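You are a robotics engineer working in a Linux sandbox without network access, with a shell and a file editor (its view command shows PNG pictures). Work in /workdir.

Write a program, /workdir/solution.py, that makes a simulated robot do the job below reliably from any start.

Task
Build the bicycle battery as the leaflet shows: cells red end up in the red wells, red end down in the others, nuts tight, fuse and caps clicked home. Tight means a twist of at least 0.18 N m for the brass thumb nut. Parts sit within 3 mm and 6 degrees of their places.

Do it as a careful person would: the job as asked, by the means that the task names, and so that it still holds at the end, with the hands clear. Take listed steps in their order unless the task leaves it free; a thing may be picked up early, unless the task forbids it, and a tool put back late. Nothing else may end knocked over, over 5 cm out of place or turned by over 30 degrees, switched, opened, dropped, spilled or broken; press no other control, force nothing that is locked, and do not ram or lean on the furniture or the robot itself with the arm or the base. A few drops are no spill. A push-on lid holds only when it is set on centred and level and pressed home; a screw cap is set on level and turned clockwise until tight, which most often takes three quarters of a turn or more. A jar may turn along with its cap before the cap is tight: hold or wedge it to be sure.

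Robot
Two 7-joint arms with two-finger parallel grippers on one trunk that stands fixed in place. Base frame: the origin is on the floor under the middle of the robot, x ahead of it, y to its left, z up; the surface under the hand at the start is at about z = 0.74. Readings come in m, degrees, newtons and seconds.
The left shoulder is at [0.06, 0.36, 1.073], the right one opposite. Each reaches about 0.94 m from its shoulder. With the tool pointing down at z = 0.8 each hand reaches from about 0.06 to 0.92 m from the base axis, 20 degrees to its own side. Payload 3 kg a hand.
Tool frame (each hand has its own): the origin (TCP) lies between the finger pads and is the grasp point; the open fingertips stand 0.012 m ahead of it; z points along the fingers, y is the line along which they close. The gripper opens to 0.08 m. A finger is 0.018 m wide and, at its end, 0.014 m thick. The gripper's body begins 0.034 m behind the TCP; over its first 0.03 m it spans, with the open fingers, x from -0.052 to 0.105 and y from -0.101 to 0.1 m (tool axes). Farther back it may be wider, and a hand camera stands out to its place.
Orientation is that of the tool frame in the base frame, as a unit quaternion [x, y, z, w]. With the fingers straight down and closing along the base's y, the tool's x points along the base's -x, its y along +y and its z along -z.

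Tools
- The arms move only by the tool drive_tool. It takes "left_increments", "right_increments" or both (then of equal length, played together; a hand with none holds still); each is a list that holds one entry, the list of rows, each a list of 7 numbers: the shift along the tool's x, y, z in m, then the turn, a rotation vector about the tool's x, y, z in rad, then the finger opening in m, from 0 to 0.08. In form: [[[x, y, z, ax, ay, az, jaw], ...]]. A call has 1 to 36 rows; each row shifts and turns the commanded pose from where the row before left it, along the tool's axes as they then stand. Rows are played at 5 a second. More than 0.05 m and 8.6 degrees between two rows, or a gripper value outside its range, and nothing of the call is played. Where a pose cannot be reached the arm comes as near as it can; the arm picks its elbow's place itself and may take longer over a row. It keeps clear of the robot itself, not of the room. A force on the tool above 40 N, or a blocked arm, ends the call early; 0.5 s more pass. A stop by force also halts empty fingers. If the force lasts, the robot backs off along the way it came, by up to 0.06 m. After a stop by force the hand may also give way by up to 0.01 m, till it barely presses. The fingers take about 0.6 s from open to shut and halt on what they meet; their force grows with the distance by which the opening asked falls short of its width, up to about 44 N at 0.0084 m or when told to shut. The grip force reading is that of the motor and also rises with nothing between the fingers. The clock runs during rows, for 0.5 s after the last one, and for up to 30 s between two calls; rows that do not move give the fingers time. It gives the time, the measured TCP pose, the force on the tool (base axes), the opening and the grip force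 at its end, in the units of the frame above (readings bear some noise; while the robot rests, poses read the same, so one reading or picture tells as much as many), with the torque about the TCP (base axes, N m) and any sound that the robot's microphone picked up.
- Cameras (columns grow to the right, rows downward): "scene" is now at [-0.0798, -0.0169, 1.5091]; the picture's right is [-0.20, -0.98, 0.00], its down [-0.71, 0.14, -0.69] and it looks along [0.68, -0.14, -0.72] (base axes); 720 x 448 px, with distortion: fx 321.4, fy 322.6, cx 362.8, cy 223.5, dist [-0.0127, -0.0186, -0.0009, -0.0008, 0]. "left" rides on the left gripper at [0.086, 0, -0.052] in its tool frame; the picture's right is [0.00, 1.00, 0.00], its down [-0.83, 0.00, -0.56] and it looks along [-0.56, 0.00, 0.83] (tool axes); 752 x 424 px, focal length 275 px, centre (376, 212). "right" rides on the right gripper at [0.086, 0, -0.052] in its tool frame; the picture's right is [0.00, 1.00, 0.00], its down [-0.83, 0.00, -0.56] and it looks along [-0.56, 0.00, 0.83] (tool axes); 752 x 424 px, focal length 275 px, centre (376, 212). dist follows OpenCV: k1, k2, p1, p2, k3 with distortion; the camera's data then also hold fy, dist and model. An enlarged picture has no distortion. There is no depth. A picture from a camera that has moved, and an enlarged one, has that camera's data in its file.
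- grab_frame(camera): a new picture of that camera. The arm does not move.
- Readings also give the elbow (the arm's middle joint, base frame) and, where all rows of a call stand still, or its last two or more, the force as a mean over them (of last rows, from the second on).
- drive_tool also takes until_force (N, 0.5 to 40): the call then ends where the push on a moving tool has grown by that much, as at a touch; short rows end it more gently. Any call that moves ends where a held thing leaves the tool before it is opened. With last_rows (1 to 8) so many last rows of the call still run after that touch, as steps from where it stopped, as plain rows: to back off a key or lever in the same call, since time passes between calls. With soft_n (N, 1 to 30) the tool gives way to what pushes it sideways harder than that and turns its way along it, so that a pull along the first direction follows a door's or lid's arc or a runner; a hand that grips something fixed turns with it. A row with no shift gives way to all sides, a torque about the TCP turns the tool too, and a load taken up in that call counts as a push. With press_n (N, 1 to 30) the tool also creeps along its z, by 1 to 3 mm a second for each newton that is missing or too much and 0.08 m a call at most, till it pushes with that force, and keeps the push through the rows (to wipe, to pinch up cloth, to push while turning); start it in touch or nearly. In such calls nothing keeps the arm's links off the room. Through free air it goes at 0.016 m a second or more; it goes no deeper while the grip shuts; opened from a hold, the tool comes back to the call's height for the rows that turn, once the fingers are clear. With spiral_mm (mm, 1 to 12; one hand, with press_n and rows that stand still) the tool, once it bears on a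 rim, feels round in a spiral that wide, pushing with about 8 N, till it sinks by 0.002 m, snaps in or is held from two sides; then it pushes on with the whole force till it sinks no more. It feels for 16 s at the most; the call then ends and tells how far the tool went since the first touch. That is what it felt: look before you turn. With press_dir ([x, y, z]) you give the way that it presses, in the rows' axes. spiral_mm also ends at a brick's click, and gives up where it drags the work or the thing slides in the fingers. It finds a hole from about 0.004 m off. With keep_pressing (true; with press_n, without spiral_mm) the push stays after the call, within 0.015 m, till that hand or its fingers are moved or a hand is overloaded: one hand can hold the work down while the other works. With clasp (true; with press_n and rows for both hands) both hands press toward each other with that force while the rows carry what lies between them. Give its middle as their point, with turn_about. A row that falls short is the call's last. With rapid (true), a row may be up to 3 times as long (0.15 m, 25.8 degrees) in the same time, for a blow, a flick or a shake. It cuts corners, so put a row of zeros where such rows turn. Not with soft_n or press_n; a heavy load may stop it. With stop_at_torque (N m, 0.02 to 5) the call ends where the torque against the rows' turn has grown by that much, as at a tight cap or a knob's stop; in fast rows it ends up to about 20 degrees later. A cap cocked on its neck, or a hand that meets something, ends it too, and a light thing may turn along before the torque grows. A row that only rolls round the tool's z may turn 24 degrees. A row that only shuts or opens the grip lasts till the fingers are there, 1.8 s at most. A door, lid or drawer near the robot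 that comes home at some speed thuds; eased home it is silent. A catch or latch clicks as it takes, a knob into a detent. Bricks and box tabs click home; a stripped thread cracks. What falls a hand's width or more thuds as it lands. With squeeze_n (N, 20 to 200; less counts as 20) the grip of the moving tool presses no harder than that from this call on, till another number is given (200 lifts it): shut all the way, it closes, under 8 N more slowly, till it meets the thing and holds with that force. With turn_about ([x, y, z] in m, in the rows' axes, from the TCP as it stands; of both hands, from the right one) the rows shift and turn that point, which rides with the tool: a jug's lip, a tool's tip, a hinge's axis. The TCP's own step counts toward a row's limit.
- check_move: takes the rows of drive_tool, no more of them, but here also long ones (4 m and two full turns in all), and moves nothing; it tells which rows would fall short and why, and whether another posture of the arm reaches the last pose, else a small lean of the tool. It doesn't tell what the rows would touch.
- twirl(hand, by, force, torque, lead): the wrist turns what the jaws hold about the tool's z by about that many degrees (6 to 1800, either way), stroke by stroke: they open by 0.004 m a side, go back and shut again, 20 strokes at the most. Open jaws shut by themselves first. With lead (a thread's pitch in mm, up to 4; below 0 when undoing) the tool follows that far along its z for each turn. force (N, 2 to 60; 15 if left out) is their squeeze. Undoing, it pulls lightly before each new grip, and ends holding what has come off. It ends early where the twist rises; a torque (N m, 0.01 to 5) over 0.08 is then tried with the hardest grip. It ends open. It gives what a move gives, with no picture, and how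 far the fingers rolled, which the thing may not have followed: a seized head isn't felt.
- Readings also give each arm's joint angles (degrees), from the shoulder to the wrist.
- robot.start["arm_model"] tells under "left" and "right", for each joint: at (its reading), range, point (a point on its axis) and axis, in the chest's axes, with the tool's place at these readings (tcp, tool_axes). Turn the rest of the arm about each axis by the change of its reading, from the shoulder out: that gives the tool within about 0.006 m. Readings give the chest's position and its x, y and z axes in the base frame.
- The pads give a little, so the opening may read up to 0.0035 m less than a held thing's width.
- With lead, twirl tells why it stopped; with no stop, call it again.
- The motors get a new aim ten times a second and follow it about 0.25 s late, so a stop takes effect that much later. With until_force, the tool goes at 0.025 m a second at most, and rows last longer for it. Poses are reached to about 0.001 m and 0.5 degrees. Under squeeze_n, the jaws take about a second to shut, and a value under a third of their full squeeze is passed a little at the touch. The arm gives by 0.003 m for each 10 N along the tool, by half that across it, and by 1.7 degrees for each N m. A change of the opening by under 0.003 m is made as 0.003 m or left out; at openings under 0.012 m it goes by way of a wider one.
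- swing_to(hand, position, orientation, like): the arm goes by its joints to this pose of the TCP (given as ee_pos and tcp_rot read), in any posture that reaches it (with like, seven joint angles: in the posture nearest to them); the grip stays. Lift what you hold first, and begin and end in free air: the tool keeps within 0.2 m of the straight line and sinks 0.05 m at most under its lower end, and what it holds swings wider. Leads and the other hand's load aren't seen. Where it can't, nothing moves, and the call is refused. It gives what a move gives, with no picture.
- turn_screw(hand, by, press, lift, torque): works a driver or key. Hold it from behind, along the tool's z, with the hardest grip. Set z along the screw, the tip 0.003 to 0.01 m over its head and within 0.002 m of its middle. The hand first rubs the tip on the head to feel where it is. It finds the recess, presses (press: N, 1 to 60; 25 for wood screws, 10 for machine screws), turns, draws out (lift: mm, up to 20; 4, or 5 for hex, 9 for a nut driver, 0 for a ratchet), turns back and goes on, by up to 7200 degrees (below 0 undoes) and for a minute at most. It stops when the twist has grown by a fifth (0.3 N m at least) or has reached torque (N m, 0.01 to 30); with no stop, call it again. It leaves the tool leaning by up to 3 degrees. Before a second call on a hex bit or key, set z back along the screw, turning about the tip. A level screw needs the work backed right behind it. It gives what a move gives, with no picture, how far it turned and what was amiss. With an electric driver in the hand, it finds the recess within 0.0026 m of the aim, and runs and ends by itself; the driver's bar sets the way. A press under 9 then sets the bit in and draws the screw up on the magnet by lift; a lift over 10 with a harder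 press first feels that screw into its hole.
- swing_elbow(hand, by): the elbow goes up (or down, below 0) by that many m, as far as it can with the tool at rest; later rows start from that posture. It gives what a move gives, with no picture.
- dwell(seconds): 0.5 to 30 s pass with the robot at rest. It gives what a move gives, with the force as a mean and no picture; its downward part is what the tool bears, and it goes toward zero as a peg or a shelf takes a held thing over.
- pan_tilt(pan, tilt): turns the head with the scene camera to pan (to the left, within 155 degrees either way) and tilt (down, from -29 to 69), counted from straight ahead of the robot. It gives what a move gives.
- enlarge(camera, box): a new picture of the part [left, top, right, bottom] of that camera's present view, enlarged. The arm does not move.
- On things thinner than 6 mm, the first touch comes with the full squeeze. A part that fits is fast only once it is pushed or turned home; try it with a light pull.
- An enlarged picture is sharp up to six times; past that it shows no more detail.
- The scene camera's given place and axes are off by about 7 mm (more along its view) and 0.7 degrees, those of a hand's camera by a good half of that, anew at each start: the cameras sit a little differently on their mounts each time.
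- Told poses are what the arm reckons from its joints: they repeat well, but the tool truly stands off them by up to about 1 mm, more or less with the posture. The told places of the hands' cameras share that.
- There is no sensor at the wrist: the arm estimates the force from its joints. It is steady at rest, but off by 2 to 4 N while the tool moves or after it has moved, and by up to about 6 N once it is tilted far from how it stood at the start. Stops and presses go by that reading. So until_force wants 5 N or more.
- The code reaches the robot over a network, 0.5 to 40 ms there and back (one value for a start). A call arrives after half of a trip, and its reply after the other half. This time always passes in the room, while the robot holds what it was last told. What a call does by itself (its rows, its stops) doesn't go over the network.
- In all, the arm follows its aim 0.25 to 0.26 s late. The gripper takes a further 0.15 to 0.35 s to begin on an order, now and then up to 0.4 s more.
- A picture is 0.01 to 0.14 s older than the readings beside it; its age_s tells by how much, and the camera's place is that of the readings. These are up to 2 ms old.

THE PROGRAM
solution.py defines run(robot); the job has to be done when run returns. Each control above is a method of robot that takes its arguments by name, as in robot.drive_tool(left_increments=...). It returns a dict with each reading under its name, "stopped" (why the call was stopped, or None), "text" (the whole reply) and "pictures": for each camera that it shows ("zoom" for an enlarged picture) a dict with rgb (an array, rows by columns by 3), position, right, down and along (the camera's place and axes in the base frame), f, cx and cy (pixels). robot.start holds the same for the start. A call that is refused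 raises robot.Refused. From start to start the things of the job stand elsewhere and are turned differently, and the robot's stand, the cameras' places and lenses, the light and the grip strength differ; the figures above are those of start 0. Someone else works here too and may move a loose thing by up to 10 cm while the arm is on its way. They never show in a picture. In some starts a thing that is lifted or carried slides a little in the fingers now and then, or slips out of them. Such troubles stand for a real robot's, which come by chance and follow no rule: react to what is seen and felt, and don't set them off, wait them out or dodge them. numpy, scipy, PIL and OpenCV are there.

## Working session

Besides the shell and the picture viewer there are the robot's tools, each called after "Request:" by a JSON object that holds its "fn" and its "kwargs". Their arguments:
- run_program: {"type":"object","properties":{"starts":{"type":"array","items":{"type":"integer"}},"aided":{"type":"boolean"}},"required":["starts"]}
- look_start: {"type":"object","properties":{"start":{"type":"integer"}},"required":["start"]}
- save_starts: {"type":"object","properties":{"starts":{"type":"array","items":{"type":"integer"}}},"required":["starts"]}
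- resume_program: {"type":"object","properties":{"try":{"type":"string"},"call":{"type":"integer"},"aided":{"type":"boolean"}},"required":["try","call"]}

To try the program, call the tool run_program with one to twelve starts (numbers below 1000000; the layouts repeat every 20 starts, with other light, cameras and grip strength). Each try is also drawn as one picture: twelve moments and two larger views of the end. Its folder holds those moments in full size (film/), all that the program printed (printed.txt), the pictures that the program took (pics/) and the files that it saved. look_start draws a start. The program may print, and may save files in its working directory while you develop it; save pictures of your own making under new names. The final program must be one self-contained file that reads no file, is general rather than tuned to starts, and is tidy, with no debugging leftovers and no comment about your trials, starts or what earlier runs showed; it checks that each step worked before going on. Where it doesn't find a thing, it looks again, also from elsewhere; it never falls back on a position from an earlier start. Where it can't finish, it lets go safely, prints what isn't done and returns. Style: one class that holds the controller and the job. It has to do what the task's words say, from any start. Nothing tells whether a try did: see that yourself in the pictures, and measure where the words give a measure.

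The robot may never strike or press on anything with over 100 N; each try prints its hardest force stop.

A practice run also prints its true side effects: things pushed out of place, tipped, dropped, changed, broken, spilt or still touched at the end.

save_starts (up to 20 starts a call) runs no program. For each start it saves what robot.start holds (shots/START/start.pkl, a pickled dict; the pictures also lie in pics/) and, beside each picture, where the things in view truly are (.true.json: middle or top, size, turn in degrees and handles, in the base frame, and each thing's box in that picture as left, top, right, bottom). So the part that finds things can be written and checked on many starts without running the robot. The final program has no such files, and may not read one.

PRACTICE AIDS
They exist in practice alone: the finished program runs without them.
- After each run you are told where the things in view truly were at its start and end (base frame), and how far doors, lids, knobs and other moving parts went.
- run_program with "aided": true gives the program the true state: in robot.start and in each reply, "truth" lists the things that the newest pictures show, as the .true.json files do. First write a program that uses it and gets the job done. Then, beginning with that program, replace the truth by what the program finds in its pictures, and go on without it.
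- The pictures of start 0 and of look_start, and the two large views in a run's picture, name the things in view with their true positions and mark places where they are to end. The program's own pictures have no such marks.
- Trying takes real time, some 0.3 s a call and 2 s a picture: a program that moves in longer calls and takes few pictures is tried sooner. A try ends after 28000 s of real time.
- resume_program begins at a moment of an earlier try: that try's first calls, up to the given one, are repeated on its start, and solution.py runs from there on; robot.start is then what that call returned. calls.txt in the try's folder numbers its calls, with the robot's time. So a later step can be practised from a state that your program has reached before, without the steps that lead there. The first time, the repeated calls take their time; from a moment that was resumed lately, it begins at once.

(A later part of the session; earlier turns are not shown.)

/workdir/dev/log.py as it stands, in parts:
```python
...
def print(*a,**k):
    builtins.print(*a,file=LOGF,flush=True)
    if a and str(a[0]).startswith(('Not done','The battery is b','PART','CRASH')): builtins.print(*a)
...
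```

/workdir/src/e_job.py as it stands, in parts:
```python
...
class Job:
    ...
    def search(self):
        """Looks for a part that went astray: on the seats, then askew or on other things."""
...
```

```bash
cd /workdir && cat > /tmp/t3.py <<'E'
import re,glob,numpy as np
from collections import Counter
nuts=[]
for f in sorted(glob.glob('/workdir/runs/0[4-7]*/log.txt')):
    cur=None; last=None; run=f.split('/')[-2]
    for l in open(f):
        if 'INSERT nut' in l: cur=dict(run=run,s=[],done=False); nuts.append(cur)
        if cur is None: continue
        m=re.search(r"play c(\d+) screw_down \w+ ok=(\w+) \{'stop_at_torque.*?z=([\d.]+).*jaw=[\d.]+/(\d+)N (.*)",l)
        if m:
            row=re.search(r'row (\d+)',m[5]); last=dict(c=int(m[1]),free=m[2]=='True',z=float(m[3]),grip=int(m[4]),row=int(row[1]) if row else None,why=m[5][:70])
        m=re.search(r">> twist (\S+) \[(.*)\] yaw (\S+)",l)
        if m and last: last.update(tw=float(m[1]),xy=np.hypot(*[float(x) for x in m[2].split()[:2]]),yaw=float(m[3])); cur['s'].append(last); last=None
        if 'DONE nut' in l: cur['done']=True; cur=None
nuts=[n for n in nuts if n['done'] and n['s']]
print(len(nuts),'nuts')
fr=[s for n in nuts for s in n['s'] if s['free']]
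print('free strokes',len(fr),'tw>0.21',np.mean([s['tw']>0.21 for s in fr]),'tw sd by xy',[(a,round(np.std([s['tw'] for s in fr if a<=s['xy']<b]),3),len([s for s in fr if a<=s['xy']<b])) for a,b in((0,.05),(.05,.1),(.1,.2),(.2,1))])
fs=[s for n in nuts for i,s in enumerate(n['s']) if not s['free'] and any(t['free'] and t['tw']<0.1 for t in n['s'][i+1:])]
print('false stops',len(fs),sorted(round(s['tw'],2) for s in fs))
print('strokes per nut',sorted(Counter(len(n['s']) for n in nuts).items()))
for n in nuts:
    l=n['s'][-1]
    if len(n['s'])<=6 or l['grip']<=33: print(n['run'],l['grip'],' '.join(('%s%.2f'%('' if s['free'] else '[%s]'%s['row'],s['tw']))+('~' if s['xy']>.1 else '') for s in n['s']))
g=np.array([(n['s'][-1]['grip'],n['s'][-1]['tw']) for n in nuts])
for a,b in((0,32),(32,35),(35,38),(38,50)):
    m=(g[:,0]>=a)&(g[:,0]<b); print(a,b,m.sum(),np.percentile(g[m,1],[10,50,90]) if m.any() else '')
E
python3 /tmp/t3.py; grep -h "grasp .*squeeze_n': 30" runs/070_start210/log.txt | head -3 | grep -o "jaw=.*"; grep -n "^THREAD" src/*.py
```

```text
157 nuts
free strokes 1043 tw>0.21 0.010546500479386385 tw sd by xy [(0, np.float64(0.043), 355), (0.05, np.float64(0.064), 257), (0.1, np.float64(0.076), 286), (0.2, np.float64(0.095), 145)]
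false stops 42 [-0.08, -0.04, -0.03, -0.03, -0.03, -0.03, -0.02, -0.02, -0.02, -0.02, -0.02, -0.02, -0.02, -0.02, -0.01, -0.01, -0.01, -0.01, -0.01, -0.01, 0.0, 0.0, 0.0, 0.0, 0.0, 0.0, 0.0, 0.0, 0.01, 0.01, 0.01, 0.01, 0.01, 0.02, 0.02, 0.02, 0.02, 0.02, 0.02, 0.03, 0.04, 0.05]
strokes per nut [(7, 19), (8, 90), (9, 31), (10, 6), (11, 4), (12, 2), (13, 3), (14, 2)]
042_start123 33 0.01 0.02 0.04 -0.01 -0.03 -0.09 -0.06 [4]0.03~ [4]-0.04 [4]0.18 [3]0.42~
042_start123 33 -0.01 -0.03 0.09 0.01 0.04 -0.03 -0.06 [4]0.46
042_start126 28 0.02~ -0.03~ -0.01~ -0.01~ 0.01~ -0.06~ -0.01 [4]0.18 [6]0.16 [5]0.21
042_start126 28 -0.01 0.05~ -0.01 -0.03 0.07~ 0.01 -0.02 [5]0.20~ [7]0.17~ 0.24~ [9]0.24~
042_start130 31 -0.02 0.01 [14]0.01~ 0.00 0.00 0.01 0.00~ [13]0.22~
042_start130 31 -0.04 0.01 -0.02 -0.01 0.06~ -0.02 [7]-0.02 [18]0.28
042_start134 30 -0.12 0.09~ -0.09~ 0.13~ 0.01~ -0.08 0.10~ [4]0.22
042_start134 30 0.03~ 0.01 -0.17 0.01~ 0.04~ 0.07~ 0.00 0.23~ [5]0.15 [3]0.21 0.24~ [5]0.27
045_start113 25 -0.04~ 0.13~ -0.01 0.07~ 0.00 0.09 -0.02 [17]-0.11 [7]0.20 [10]0.20~ [5]0.23
045_start113 25 -0.01~ -0.03 0.08~ 0.00 0.02 0.02 -0.02~ [8]0.14 [5]0.21
046_start136 25 0.03~ -0.02 -0.04 -0.03 -0.08~ -0.11~ -0.05 [4]0.15 [4]0.22
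046_start136 24 -0.06 0.08~ 0.03 -0.02 -0.05 0.04 0.04~ [7]0.15 [4]0.22
046_start141 28 -0.02 -0.09~ 0.01~ -0.07~ -0.01 -0.04~ [25]0.31
046_start141 28 0.02 0.00~ -0.02~ 0.02~ 0.04~ -0.07~ -0.03 [12]0.31
046_start144 29 0.02 -0.01 -0.02~ -0.01 0.05 0.01~ [24]0.28
046_start144 29 -0.01 0.03 -0.01 -0.04 0.04 -0.03 0.09~ [7]0.21 [4]0.23
052_start148 28 -0.11~ 0.03~ -0.01~ -0.01 -0.02 -0.03 0.17 [4]0.29
052_start148 28 -0.03 0.02 -0.03 0.07~ 0.06~ 0.02 0.00~ [8]0.31
052_start149 30 0.00~ 0.10~ 0.05~ -0.14 [12]0.00 -0.02~ 0.01 [21]0.42
052_start149 29 0.02~ 0.00~ 0.09~ -0.15~ -0.06 0.14~ -0.16~ [22]0.24
052_start150 22 0.05~ -0.06~ -0.03 0.07 0.02 -0.01 -0.02~ [5]0.08 [7]0.32
052_start150 23 -0.03 0.03 0.09~ 0.00 -0.02 0.00~ 0.05 [6]0.13 [4]0.21
052_start151 31 0.01~ 0.00 0.02~ 0.05 0.05 -0.03 0.11~ [8]0.17 [4]0.25
052_start151 31 0.06 0.03 -0.06~ 0.06 0.03 0.03 -0.09 [4]0.15 [4]0.27~
052_start152 29 0.01~ 0.01 0.10 0.02~ -0.01 0.00 -0.03~ [5]0.04 [4]-0.02 [7]0.16 [6]0.21 [3]0.06 [3]0.23
052_start152 29 0.02 -0.01 0.15~ 0.03~ -0.04~ -0.04 [7]-0.01 [24]0.32
052_start155 31 0.02 -0.02~ 0.02~ -0.02 0.09 -0.05~ -0.03 [5]0.25
052_start155 31 -0.03 -0.06~ 0.06~ 0.01 -0.07 0.02 0.02 [7]0.25
052_start158 31 -0.01~ 0.08 0.03~ 0.06~ -0.04 -0.07 0.00~ [4]0.20 [3]0.06 [3]0.12 [4]0.01 [6]0.19~ [6]0.23
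052_start158 30 0.08~ -0.02~ -0.01 0.03~ 0.04~ 0.06~ 0.21 [4]0.14 [5]0.29~
053_start156 32 -0.04~ -0.01 [15]-0.02 [21]0.01 [9]-0.02 -0.02 0.00 -0.05 [7]0.40
053_start156 32 0.00 [14]0.00 [14]0.00 0.06 [10]-0.01 0.02 -0.02 [6]0.03 0.00 [14]0.28
053_start157 28 0.02~ -0.04 -0.02 0.01 -0.10 0.09~ 0.15~ [6]0.34~
053_start157 27 0.24~ 0.13~ 0.10~ -0.18~ -0.07~ [9]-0.01 0.15~ [19]0.30
053_start167 25 0.05~ -0.02 0.00~ -0.02 [12]0.01 0.04 0.06 [19]0.23
053_start167 25 -0.03 -0.08~ -0.02 -0.02 0.08 0.00 [25]0.24
053_start170 30 0.02 [16]-0.01 -0.12~ -0.02 0.13 -0.05 0.01~ [13]0.29
053_start170 30 0.08~ -0.02 0.02~ [21]-0.02 0.04~ -0.13~ -0.15~ [11]0.14~ [5]0.31
053_start174 28 0.12~ -0.20~ -0.17~ 0.16~ -0.04 0.06 0.05~ [3]0.32~
053_start174 28 0.02 -0.03 -0.04 -0.11~ 0.00 -0.04 [23]0.27~
053_start183 26 -0.01 -0.03 0.00 0.00 -0.01~ 0.02~ -0.02~ [8]0.24
053_start183 26 0.00 -0.02 0.09 -0.05 -0.09~ -0.04 -0.07~ [5]0.15 [3]0.28~
059_start166 32 0.05~ -0.01 [11]-0.03 -0.02 -0.04 0.02~ -0.03 [19]0.22
059_start166 32 -0.04~ 0.02 -0.01 -0.03~ 0.03~ -0.11 0.03 [6]0.40
060_start168 29 0.04 -0.02~ 0.09~ 0.07 -0.04~ 0.00 0.02 [4]0.33
060_start168 28 0.00~ 0.01~ -0.05~ -0.02 0.00 -0.02~ -0.04~ [4]0.28
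060_start169 30 -0.08~ -0.02 -0.15~ -0.01~ -0.08~ -0.05~ 0.13~ [3]0.23
060_start169 30 -0.12 -0.01~ 0.09 0.00 -0.05 0.02 [23]0.30
060_start173 31 -0.03~ 0.09~ 0.09~ 0.05 [12]0.02 -0.15~ -0.09~ [15]0.33~
060_start173 31 -0.02 0.00~ -0.01~ -0.05~ 0.01~ 0.03~ 0.22~ [7]0.28
060_start175 29 0.03 0.07~ -0.01~ 0.11~ -0.03~ 0.03~ [13]-0.02 [15]0.35~
060_start175 29 0.17 0.01 0.01 0.06 -0.01 -0.07~ -0.07 [7]0.10 [7]0.30~
060_start177 32 0.08~ -0.02~ -0.01~ -0.22 0.14~ -0.02 0.03 [4]0.22
060_start177 31 0.00 0.25~ -0.04~ 0.01~ -0.22~ -0.08 -0.21 [5]0.28
060_start178 27 0.00 -0.02 -0.02 -0.03~ -0.01 0.01 -0.02 [8]0.15 [5]0.27
060_start178 28 -0.07 -0.02 0.04~ -0.03 -0.02 -0.03 0.02 [4]0.23
060_start179 29 -0.08 -0.03 0.05 0.00~ -0.01~ -0.07~ -0.02 [4]0.13 [4]0.19~ [6]0.18 [6]0.24~
060_start179 28 0.01 -0.03 -0.03 0.03~ 0.06 -0.03 [8]-0.02 [19]0.35~
060_start180 26 0.11~ -0.02 0.00 -0.24~ -0.03 0.25~ -0.01 [4]0.30
060_start180 26 0.09~ -0.03 0.08 0.15 0.05 -0.07 -0.04~ [7]0.21~ [4]0.21 [3]0.09 [3]0.07 [3]0.08~ [6]0.36~
061_start176 26 0.00 -0.04 -0.02 0.00 -0.01 -0.03 -0.03 [7]0.19 [4]0.24
061_start176 26 0.03 0.02 -0.02 0.04 0.04 -0.06 -0.02 [9]0.30
063_start160 27 0.02 -0.03 -0.01 -0.01 -0.04 -0.07~ 0.04 [5]0.26
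063_start160 27 0.00 -0.04~ -0.09~ -0.07~ -0.02 -0.08 -0.03 [10]0.60
068_start182 28 0.04 0.00 0.02 0.08~ -0.11 0.01 [25]0.34
068_start182 28 -0.01 0.02~ -0.01 0.11 -0.04~ 0.06 0.04~ [6]0.29
068_start185 29 0.03~ 0.03 -0.03 [21]0.00 [4]-0.01 0.01 -0.05 -0.05~ [6]-0.01 [4]0.36
068_start185 29 0.00~ -0.16~ -0.07~ -0.02~ -0.08 -0.19~ 0.29~ [3]0.06~ [4]0.25
068_start187 29 0.06 0.00 -0.02 -0.01 -0.05 0.02 0.01 [17]0.23~
068_start187 29 0.00 -0.02 -0.06~ -0.04 -0.02 -0.02 [24]0.27
068_start190 27 0.02~ 0.02 0.05~ 0.01~ -0.03 -0.02 -0.01~ [7]0.16 [4]0.22
068_start190 28 0.01 0.03 0.01~ -0.01 -0.05 -0.03~ 0.19 0.03 [3]0.26
068_start197 32 -0.08~ [4]0.01 -0.01~ -0.08~ 0.01 -0.05 -0.04 [24]0.39~
068_start197 32 -0.01~ -0.17~ -0.08~ 0.15~ -0.11~ -0.06~ [11]-0.03 [8]0.01 [13]0.15~ [9]0.30~
068_start200 30 -0.02 -0.02 -0.03 [9]0.00 0.07 -0.12~ 0.06 [21]0.25
068_start200 30 -0.03 0.06 0.04 -0.03 -0.04 0.04 0.01 [4]-0.11 [5]0.31~
068_start202 29 0.02 -0.03 -0.02 -0.05~ -0.06 -0.02 [25]0.29
068_start202 29 0.02 0.01~ -0.03 0.08~ -0.02 -0.03 0.02~ [4]0.28
070_start204 31 0.02 0.00 0.02 -0.02 -0.01 -0.03 0.08 0.08 [4]0.21
070_start204 30 -0.02~ 0.01 0.02 -0.01 -0.07 [13]-0.02 -0.02 [14]0.24~
070_start206 30 -0.03~ 0.07~ [20]0.01 0.01 0.04 -0.05~ -0.03 [7]0.22~
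070_start206 30 0.02~ -0.03~ 0.04 [20]-0.01 0.01 -0.13~ 0.03 [5]0.41
070_start208 29 -0.05 -0.10~ -0.02 0.03~ 0.16~ 0.12~ 0.14~ [5]0.21 [3]0.15 [3]0.21
070_start208 29 -0.28~ -0.15~ -0.01~ -0.18 0.15~ 0.14~ 0.06~ [9]0.16~ [6]0.12 0.12~ [5]0.18 [26]0.20~ 0.28~ [4]0.25
070_start210 31 0.03~ 0.01 0.00 0.00 -0.02 -0.03 -0.04 [5]0.12 [6]0.18 [7]0.18 [3]0.17 [7]0.15 [18]0.19 [4]0.22
070_start210 31 0.03 0.01 -0.01 0.01 0.03 0.01 0.09 [4]0.02 [4]0.27
070_start211 33 -0.14 [7]-0.03 0.02~ 0.08~ 0.06 [6]0.00 0.11 -0.05~ [17]0.16 [6]0.50~
070_start211 32 -0.07 -0.03 0.01~ 0.06 -0.01 0.03 0.00~ [7]0.35~
070_start215 31 0.06 0.09~ -0.02 [5]0.00 -0.04 -0.02~ [5]0.02 0.03 [19]0.33
070_start215 31 0.04~ 0.17~ 0.04~ -0.12 0.03 [4]-0.02 0.08~ [22]0.26
070_start217 31 0.00~ -0.02 0.02 -0.03 0.10~ -0.04 0.03 [10]0.37
070_start217 31 0.00~ 0.06~ 0.04 -0.02 0.06~ -0.23~ 0.03 [5]0.08 [3]0.14 [3]0.19 [3]0.21 [3]0.31
0 32 81 [0.22 0.27 0.34]
32 35 19 [0.268 0.38  0.464]
35 38 23 [0.29  0.45  0.508]
38 50 34 [0.275 0.44  0.587]
jaw=19.8/31N None
jaw=20.2/31N None
jaw=19.8/31N None
```

```bash
cd /workdir && ./mk && for p in "207:not on its stud" "206:battery is not where" "204:holder: it is not" "208:holder: it is not" "210:holder: it is not" "209:fuse: it is not" "213:board: it is not" "212:cap: it is not"; do r=${p%%:*}; echo "=== $p"; grep -B4 -A2 "${p#*:}" runs/070_start$r/log.txt | cut -c1-200; grep -B400 "${p#*:}" runs/070_start$r/log.txt | grep "^      lea" | tail -1 | cut -c1-330; done
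```

```text
=== 207:not on its stud
      fit#298 locate_battery v157 s=0.37 n=248 d=[-3.47 -1.65  0.13] r=[-0.01 -0.02  0.8 ]
      fit#299 locate_battery v157 s=0.71 n=114 d=[-0.07 -0.08 -0.06] r=[-0.01  0.01 -0.03]
      fit#300 find_on_seat v158 s=0.39 n=135 d=[-0.31  0.3   0.12] r=[-0.22  0.03  0.  ]
      fit#301 find_on_seat v158 s=0.35 n=139 d=[ 0.59 -0.26  0.19] r=[ 0.07 -0.3   0.  ]
nut: it is not on its stud
[726s c443]    swing left [40.0, 22.6, -34.6, 62.1, 18.2, 126.2, 11.7] -> [15.4, 19.7, 0.6, 62.6, 8.6, 124.3, 19.3]
[732s c446]    swing right [19.9, -49.8, -31.8, 121.7, -24.5, 102.4, 22.5] -> [-35.5, -37.9, -0.7, 123.5, -0.5, 94.4, -6.2]
      lea98(753,-13) cov81(564,-208) cap96(285,-164) cap93(400,-19) nut91(291,98) nut89(394,158) fus86(305,-45)
=== 206:battery is not where
      fit#551 locate_battery v206 s=0.16 n=279 d=[ 0.3  -0.28 -0.01] r=[-0.    0.    0.21]
      fit#552 locate_battery v206 s=0.31 n=265 d=[ 0.28 -2.02 -0.01] r=[0.01 0.   0.16]
      fit#553 locate_battery v206 s=0.40 n=259 d=[ 0.77 -2.95 -0.12] r=[-0.   -0.02  2.05]
      fit#554 locate_battery v206 s=0.27 n=265 d=[-1.85 -0.99  0.13] r=[0.   0.   0.15]
nut: the battery is not where it was seen
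[883s c530]    swing left [2.5, -42.9, -23.6, 122.1, -16.0, 98.3, 12.4] -> [-35.1, -37.5, -0.9, 122.8, -0.6, 95.2, -6.0]
[892s c547] identify 6s missing {'nut': 1} base (array([663.2 , -45.96]), -13.1)
      lea87(936,92) cov61(841,-257) fus95(464,-0) cap91(445,-267) cap90(587,72) nut89(562,180) nut73(452,81)
=== 204:holder: it is not
      fit#237 inspect v131 s=0.27 n=663 d=[-1.31  0.94 -2.17] r=[10.41 -0.74 -0.04]
      fit#238 inspect v131 s=0.29 n=640 d=[ 0.02  0.65 -1.78] r=[2.65 0.26 0.29]
      fit#239 inspect v131 s=0.49 n=634 d=[ 0.05 -0.37 -2.5 ] r=[ 0.31  8.29 -0.02]
      fit#240 look_closely v131 s=0.05 n=280 d=[0.15 0.25 0.09] r=[0.07 0.09 0.01]
holder: it is not where it was seen
[540s c344] identify 16s missing {} base (array([634.74, -85.63]), -134.8)
      lea92(856,-37) boa98(584,-345) hol79(395,-393) cov53(823,-313) fus94(387,-57) cap94(424,-58) cap93(628,54) nut92(476,179) nut91(468,87)
      lea94(857,-37) boa98(583,-346) hol79(446,-387) cov55(823,-314) red93(618,215) red82(666,264) red80(671,172) red80(669,218) blu79(625,123) blu73(674,126) blu67(616,262) red66(628,-114) blu58(613,307) blu55(664,311) cap92(425,-57) fus91(388,-57) cap89(629,49) nut89(470,91) nut88(478,179) spa85(549,164) spa83(699,63)
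=== 208:holder: it is not
      fit#378 inspect v114 s=0.40 n=758 d=[-0.11  2.62 -0.9 ] r=[12.54 -0.24 -0.08]
      fit#379 inspect v114 s=0.34 n=714 d=[ 1.57 -0.17 -1.98] r=[-2.46 -5.79  0.21]
      fit#380 inspect v114 s=0.32 n=663 d=[-1.23 -0.16 -0.15] r=[-0.83  3.73  0.68]
      fit#381 look_closely v114 s=0.17 n=399 d=[-0.21 -0.89 -0.02] r=[ 0.26  0.17 -0.23]
holder: it is not where it was seen
[507s c319] identify 17s missing {} base (array([738.34,  35.54]), -83.9)
      boa97(591,4) hol73(814,421) cov59(841,-319) cap99(579,94) fus95(449,-280) nut94(555,223) cap92(431,-141) nut86(512,143) lea64(951,24)
=== 210:holder: it is not
      fit#185 inspect v109 s=0.33 n=697 d=[-0.42  1.08 -2.31] r=[ 7.97 -0.82 -0.21]
      fit#186 inspect v109 s=0.35 n=698 d=[ 0.1  -0.12  0.05] r=[-0.63 -0.39 -0.1 ]
      fit#187 inspect v109 s=0.37 n=701 d=[ 0.66  0.62 -1.29] r=[-0.83 -1.25  0.04]
      fit#188 look_closely v109 s=0.21 n=347 d=[-0.08  0.27  0.04] r=[0.02 0.11 0.14]
holder: it is not where it was seen
[481s c295]    swing left [9.1, -44.8, -27.1, 121.7, -18.9, 99.5, 16.1] -> [-35.2, -37.5, -0.7, 122.7, -0.5, 94.8, -5.5]
[490s c312] identify 17s missing {} base (array([559.52,  -3.23]), 100.2)
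      lea99(844,97) boa96(666,-0) cov81(758,-255) hol78(464,-366) red96(504,227) red91(559,269) red91(554,223) red90(509,274) red84(563,315) blu80(550,177) blu80(500,182) blu76(513,320) blu65(568,361) blu55(518,366) cap98(444,65) spa93(369,304) spa92(437,379) fus90(474,-69) nut90(357,37) nut88(441,244) cap86(349,-101)
=== 209:fuse: it is not
      fit#379 inspect v134 s=0.26 n=109 d=[-0.24  3.22 -0.45] r=[0.38 2.04 2.28]
      fit#380 inspect v134 s=0.30 n=90 d=[-0.43  0.15  5.16] r=[ 7.39 -6.3   1.85]
      fit#381 inspect v134 s=0.29 n=90 d=[-0.56  6.09  4.97] r=[ 5.58 11.48  0.82]
      fit#382 look_closely v134 s=0.71 n=69 d=[ 0.   -0.02 -0.  ] r=[ 0.01  0.01 -0.  ]
fuse: it is not where it was seen
[586s c360]    swing right [1.2, 9.8, 41.7, 138.1, -11.2, 35.1, 64.5] -> [18.7, 1.4, 25.0, 137.0, -0.7, 41.7, 57.0]
[599s c378] identify 9s missing {} base (array([633.54, -63.03]), 87.3)
      lea86(856,89) cov74(737,-252) nut98(505,160) cap98(432,-92) cap95(359,14) nut83(368,204) fus81(416,-18)
=== 213:board: it is not
      fit#190 inspect v115 s=0.21 n=874 d=[-1.21  0.03  1.98] r=[-1.81  0.82  1.05]
      fit#191 inspect v115 s=0.17 n=877 d=[-0.52 -0.17  1.44] r=[-0.34 -1.1  -0.27]
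      fit#192 inspect v115 s=0.18 n=881 d=[-0.7  -0.04  1.55] r=[ 0.03  0.47 -0.3 ]
      fit#193 look_closely v115 s=0.09 n=412 d=[-0.13 -0.25  0.02] r=[-0.09  0.1   0.16]
board: it is not where it was seen
[520s c312]    swing left [6.1, -43.6, -25.6, 121.9, -17.7, 98.5, 13.9] -> [-35.0, -37.4, -0.8, 122.9, -0.7, 94.4, -6.2]
[528s c329] identify 15s missing {} base (array([610.49,  -7.11]), 21.7)
      lea80(855,7) boa93(511,-340) hol92(348,-244) cov70(656,-357) red93(609,207) red91(597,251) red80(658,220) blu79(621,162) red76(634,309) red75(646,264) blu73(670,175) blu64(585,296) blu57(573,341) blu52(622,354) nut100(504,180) cap96(461,-123) cap95(409,96) nut92(438,49) spa92(516,321) fus91(491,-84) spa86(498,115)
=== 212:cap: it is not
      fit#527 inspect v213 s=0.00 n=120 d=[-0. -0.  0.] r=[-0. -0. -0.]
      fit#528 inspect v213 s=0.00 n=117 d=[-0.  0.  0.] r=[0. 0. 0.]
      fit#529 inspect v213 s=0.00 n=117 d=[0. 0. 0.] r=[ 0. -0. -0.]
      fit#530 look_closely v213 s=0.00 n=119 d=[ 0. -0.  0.] r=[0. 0. 0.]
cap: it is not where it was seen
[1042s c630] identify 6s missing {} base (array([ 585.2 , -126.58]), 47.9)
      lea75(885,-40) cap92(398,-253)
```

```bash
cd /workdir && grep -vE "fit#|^ +play.*ok=True" runs/070_start208/log.txt | grep -B12 -A14 "holder: it is not" | cut -c1-250; grep -E "^      (lea|boa|hol)" runs/070_start208/log.txt | cut -c1-200;  grep -E "^      (lea|boa|hol)" runs/070_start209/log.txt | grep -o "fus[^ ]*"; grep -B14 "battery is not where" runs/070_start206/log.txt | cut -c1-250
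```

```text
[361s c224] INSERT blue cell [50.  12.5] cost 5.1 lift 13.3 slant 0 held [0.06 0.29 0.46]
[379s c237] DONE blue cell 10 base [739.24  34.19] -84.2
[389s c242] GRASP spacer left at [445.29 -28.51 758.53] tilt 0 slant 0 grip [ 0.  0. 39.] q [ 33.  31.  11. 126. -13.  25.   9.]
[393s c245]    EDGE 50 [100.3   1.4  44.6]
[395s c246] INSERT spacer [-74.   0.] cost 2.6 lift 21.3 slant 0 held [0.1  0.27 0.5 ]
[411s c259] DONE spacer 11 base [738.92  34.34] -84.2
[421s c264] GRASP spacer left at [611.83 454.65 759.  ] tilt 0 slant 0 grip [ 0.  0. 39.] q [ -3.  31.  -6. 124.   7.  25.   1.]
[425s c267] INSERT spacer [74.  0.] cost 6.2 lift 21.4 slant 0 held [-0.6   0.45  0.41]
[443s c280] DONE spacer 12 base [738.68  34.23] -84.0
[459s c286] GRASP holder left at [ 529.24 -249.32  763.75] tilt 0 slant 12 grip [50.    0.   15.16] q [ 42.  71.  20.  56. -15.  46. -33.]
[463s c289] INSERT holder [0. 0.] cost 10.0 lift 0.0 slant 12 held [49.28  0.31 -9.37]
[465s c292] SET DOWN holder
holder: it is not where it was seen
[507s c319] identify 17s missing {} base (array([738.34,  35.54]), -83.9)
      boa97(591,4) hol73(814,421) cov59(841,-319) cap99(579,94) fus95(449,-280) nut94(555,223) cap92(431,-141) nut86(512,143) lea64(951,24)
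[528s c321]    swing right [-17.6, 19.2, 37.6, 67.5, -2.3, 123.4, 20.2] -> [10.1, 16.4, 0.8, 67.3, 6.0, 123.8, 13.0]
[544s c328] GRASP holder left at [817.53 431.23 746.75] tilt 0 slant 0 grip [ 0.   0.  13.5] q [  1.  65. -10.  63.  11.  53. -10.]
[548s c331] INSERT holder [0. 0.] cost 4.0 lift 0.0 slant 0 held [-0.09  0.32 -0.6 ]
[563s c341] DONE holder 13 base [738.8   34.92] -84.1
[575s c346] GRASP board left at [590.49   3.18 754.09] tilt 6 slant 7 grip [ 0.  0. 21.] q [ 40.  44.  -7. 100.  14.  42.  55.]
[579s c349] INSERT board [0. 0.] cost 1.0 lift 0.0 slant 0 held [-0.58  0.28 -0.35]
[597s c361] DONE board 14 base [739.05  34.39] -84.2
[606s c378] identify 9s missing {} base (array([739.69,  34.81]), -84.0)
      lea64(951,24) cov57(841,-319) cap98(580,94) nut97(556,223) fus94(449,-280) cap92(430,-141) nut89(513,142)
[629s c383] GRASP fuse right at [ 448.4  -281.29  743.47] tilt 90 slant 0 grip [ 0.   0.  12.8] q [ 11.  22.   0. 153.  -1.   5. -41.]
[633s c386]    EDGE 50 [100.2  -0.8  35.9]
[635s c387] SET DOWN fuse
      lea64(955,20) boa97(596,1) cov52(835,-317) hol51(516,-248) red90(638,209) red81(688,215) red80(682,261) red78(632,254) red75(676,306) blu73(651,347) blu70(645,163) blu69(694,170) blu66(602,340) 
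      lea64(951,24) boa97(591,2) cov58(841,-318) hol51(521,-246) red88(633,210) red80(683,218) red79(677,263) red78(627,256) blu75(640,165) red71(670,309) blu70(663,357) blu68(689,172) blu68(620,302) 
      boa97(591,4) hol73(814,421) cov59(841,-319) cap99(579,94) fus95(449,-280) nut94(555,223) cap92(431,-141) nut86(512,143) lea64(951,24)
      lea64(951,24) cov57(841,-319) cap98(580,94) nut97(556,223) fus94(449,-280) cap92(430,-141) nut89(513,142)
fus76(344,-195)
fus78(351,-199)
fus81(416,-18)
fus75(351,-199)
      fit#544 locate_battery v204 s=0.71 n=279 d=[1.36 0.62 0.11] r=[ 0.04  0.   -0.19]
      fit#545 locate_battery v204 s=0.61 n=120 d=[ 0.32  0.11 -0.01] r=[0.   0.01 0.06]
      fit#546 find_on_seat v205 s=0.83 n=166 d=[-0.79 -0.17  2.3 ] r=[-0.1   0.02  0.  ]
      fit#547 find_on_seat v205 s=0.83 n=166 d=[-0.78 -0.16  0.42] r=[-0.1   0.02  0.  ]
      play c522 regrip right ok=True {'squeeze_n': 40} z=871.2 err=[-0.1  0.1 -0.1] rot=[ 0. -0.  0.] F=[-1.9, -0.9, 1.0] T=[0.09, -0.16, 0.04] jaw=22.4/30N None
      play c523 screw_down right ok=True {'stop_at_torque': 0.3} z=870.2 err=[0.6  0.51 0.61] rot=[-0.13  0.27 -0.3 ] F=[0.1, 1.9, 2.3] T=[-0.02, 0.0, 0.03] jaw=22.4/30N None
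      >> twist -0.03 [ 0.03  0.07 -0.03] yaw -17.4
      fit#548 locate_battery v206 s=0.32 n=275 d=[-0.5  -2.42  0.1 ] r=[-0.   -0.01  1.73]
      fit#549 locate_battery v206 s=0.36 n=278 d=[-3.37 -0.93  0.05] r=[0.01 0.01 0.34]
      fit#550 locate_battery v206 s=0.22 n=292 d=[ 1.24 -0.73  0.25] r=[ 0.   -0.02  0.38]
      fit#551 locate_battery v206 s=0.16 n=279 d=[ 0.3  -0.28 -0.01] r=[-0.    0.    0.21]
      fit#552 locate_battery v206 s=0.31 n=265 d=[ 0.28 -2.02 -0.01] r=[0.01 0.   0.16]
      fit#553 locate_battery v206 s=0.40 n=259 d=[ 0.77 -2.95 -0.12] r=[-0.   -0.02  2.05]
      fit#554 locate_battery v206 s=0.27 n=265 d=[-1.85 -0.99  0.13] r=[0.   0.   0.15]
nut: the battery is not where it was seen
```

```bash
cd /workdir && ./mk && awk 'length>120' solution.py | wc -l; grep -cE ' +$' solution.py; grep -nE "pickle|open\(|Dev|LOG|truth" solution.py; python3 -c "import solution; print('ok')"; python3 -m pyflakes solution.py 2>&1 | head; cp solution.py /tmp/solution_071.py; rm -rf /tmp/src_071; cp -r src /tmp/src_071
```

```text
0
0
ok
python3.13: No module named pyflakes
```

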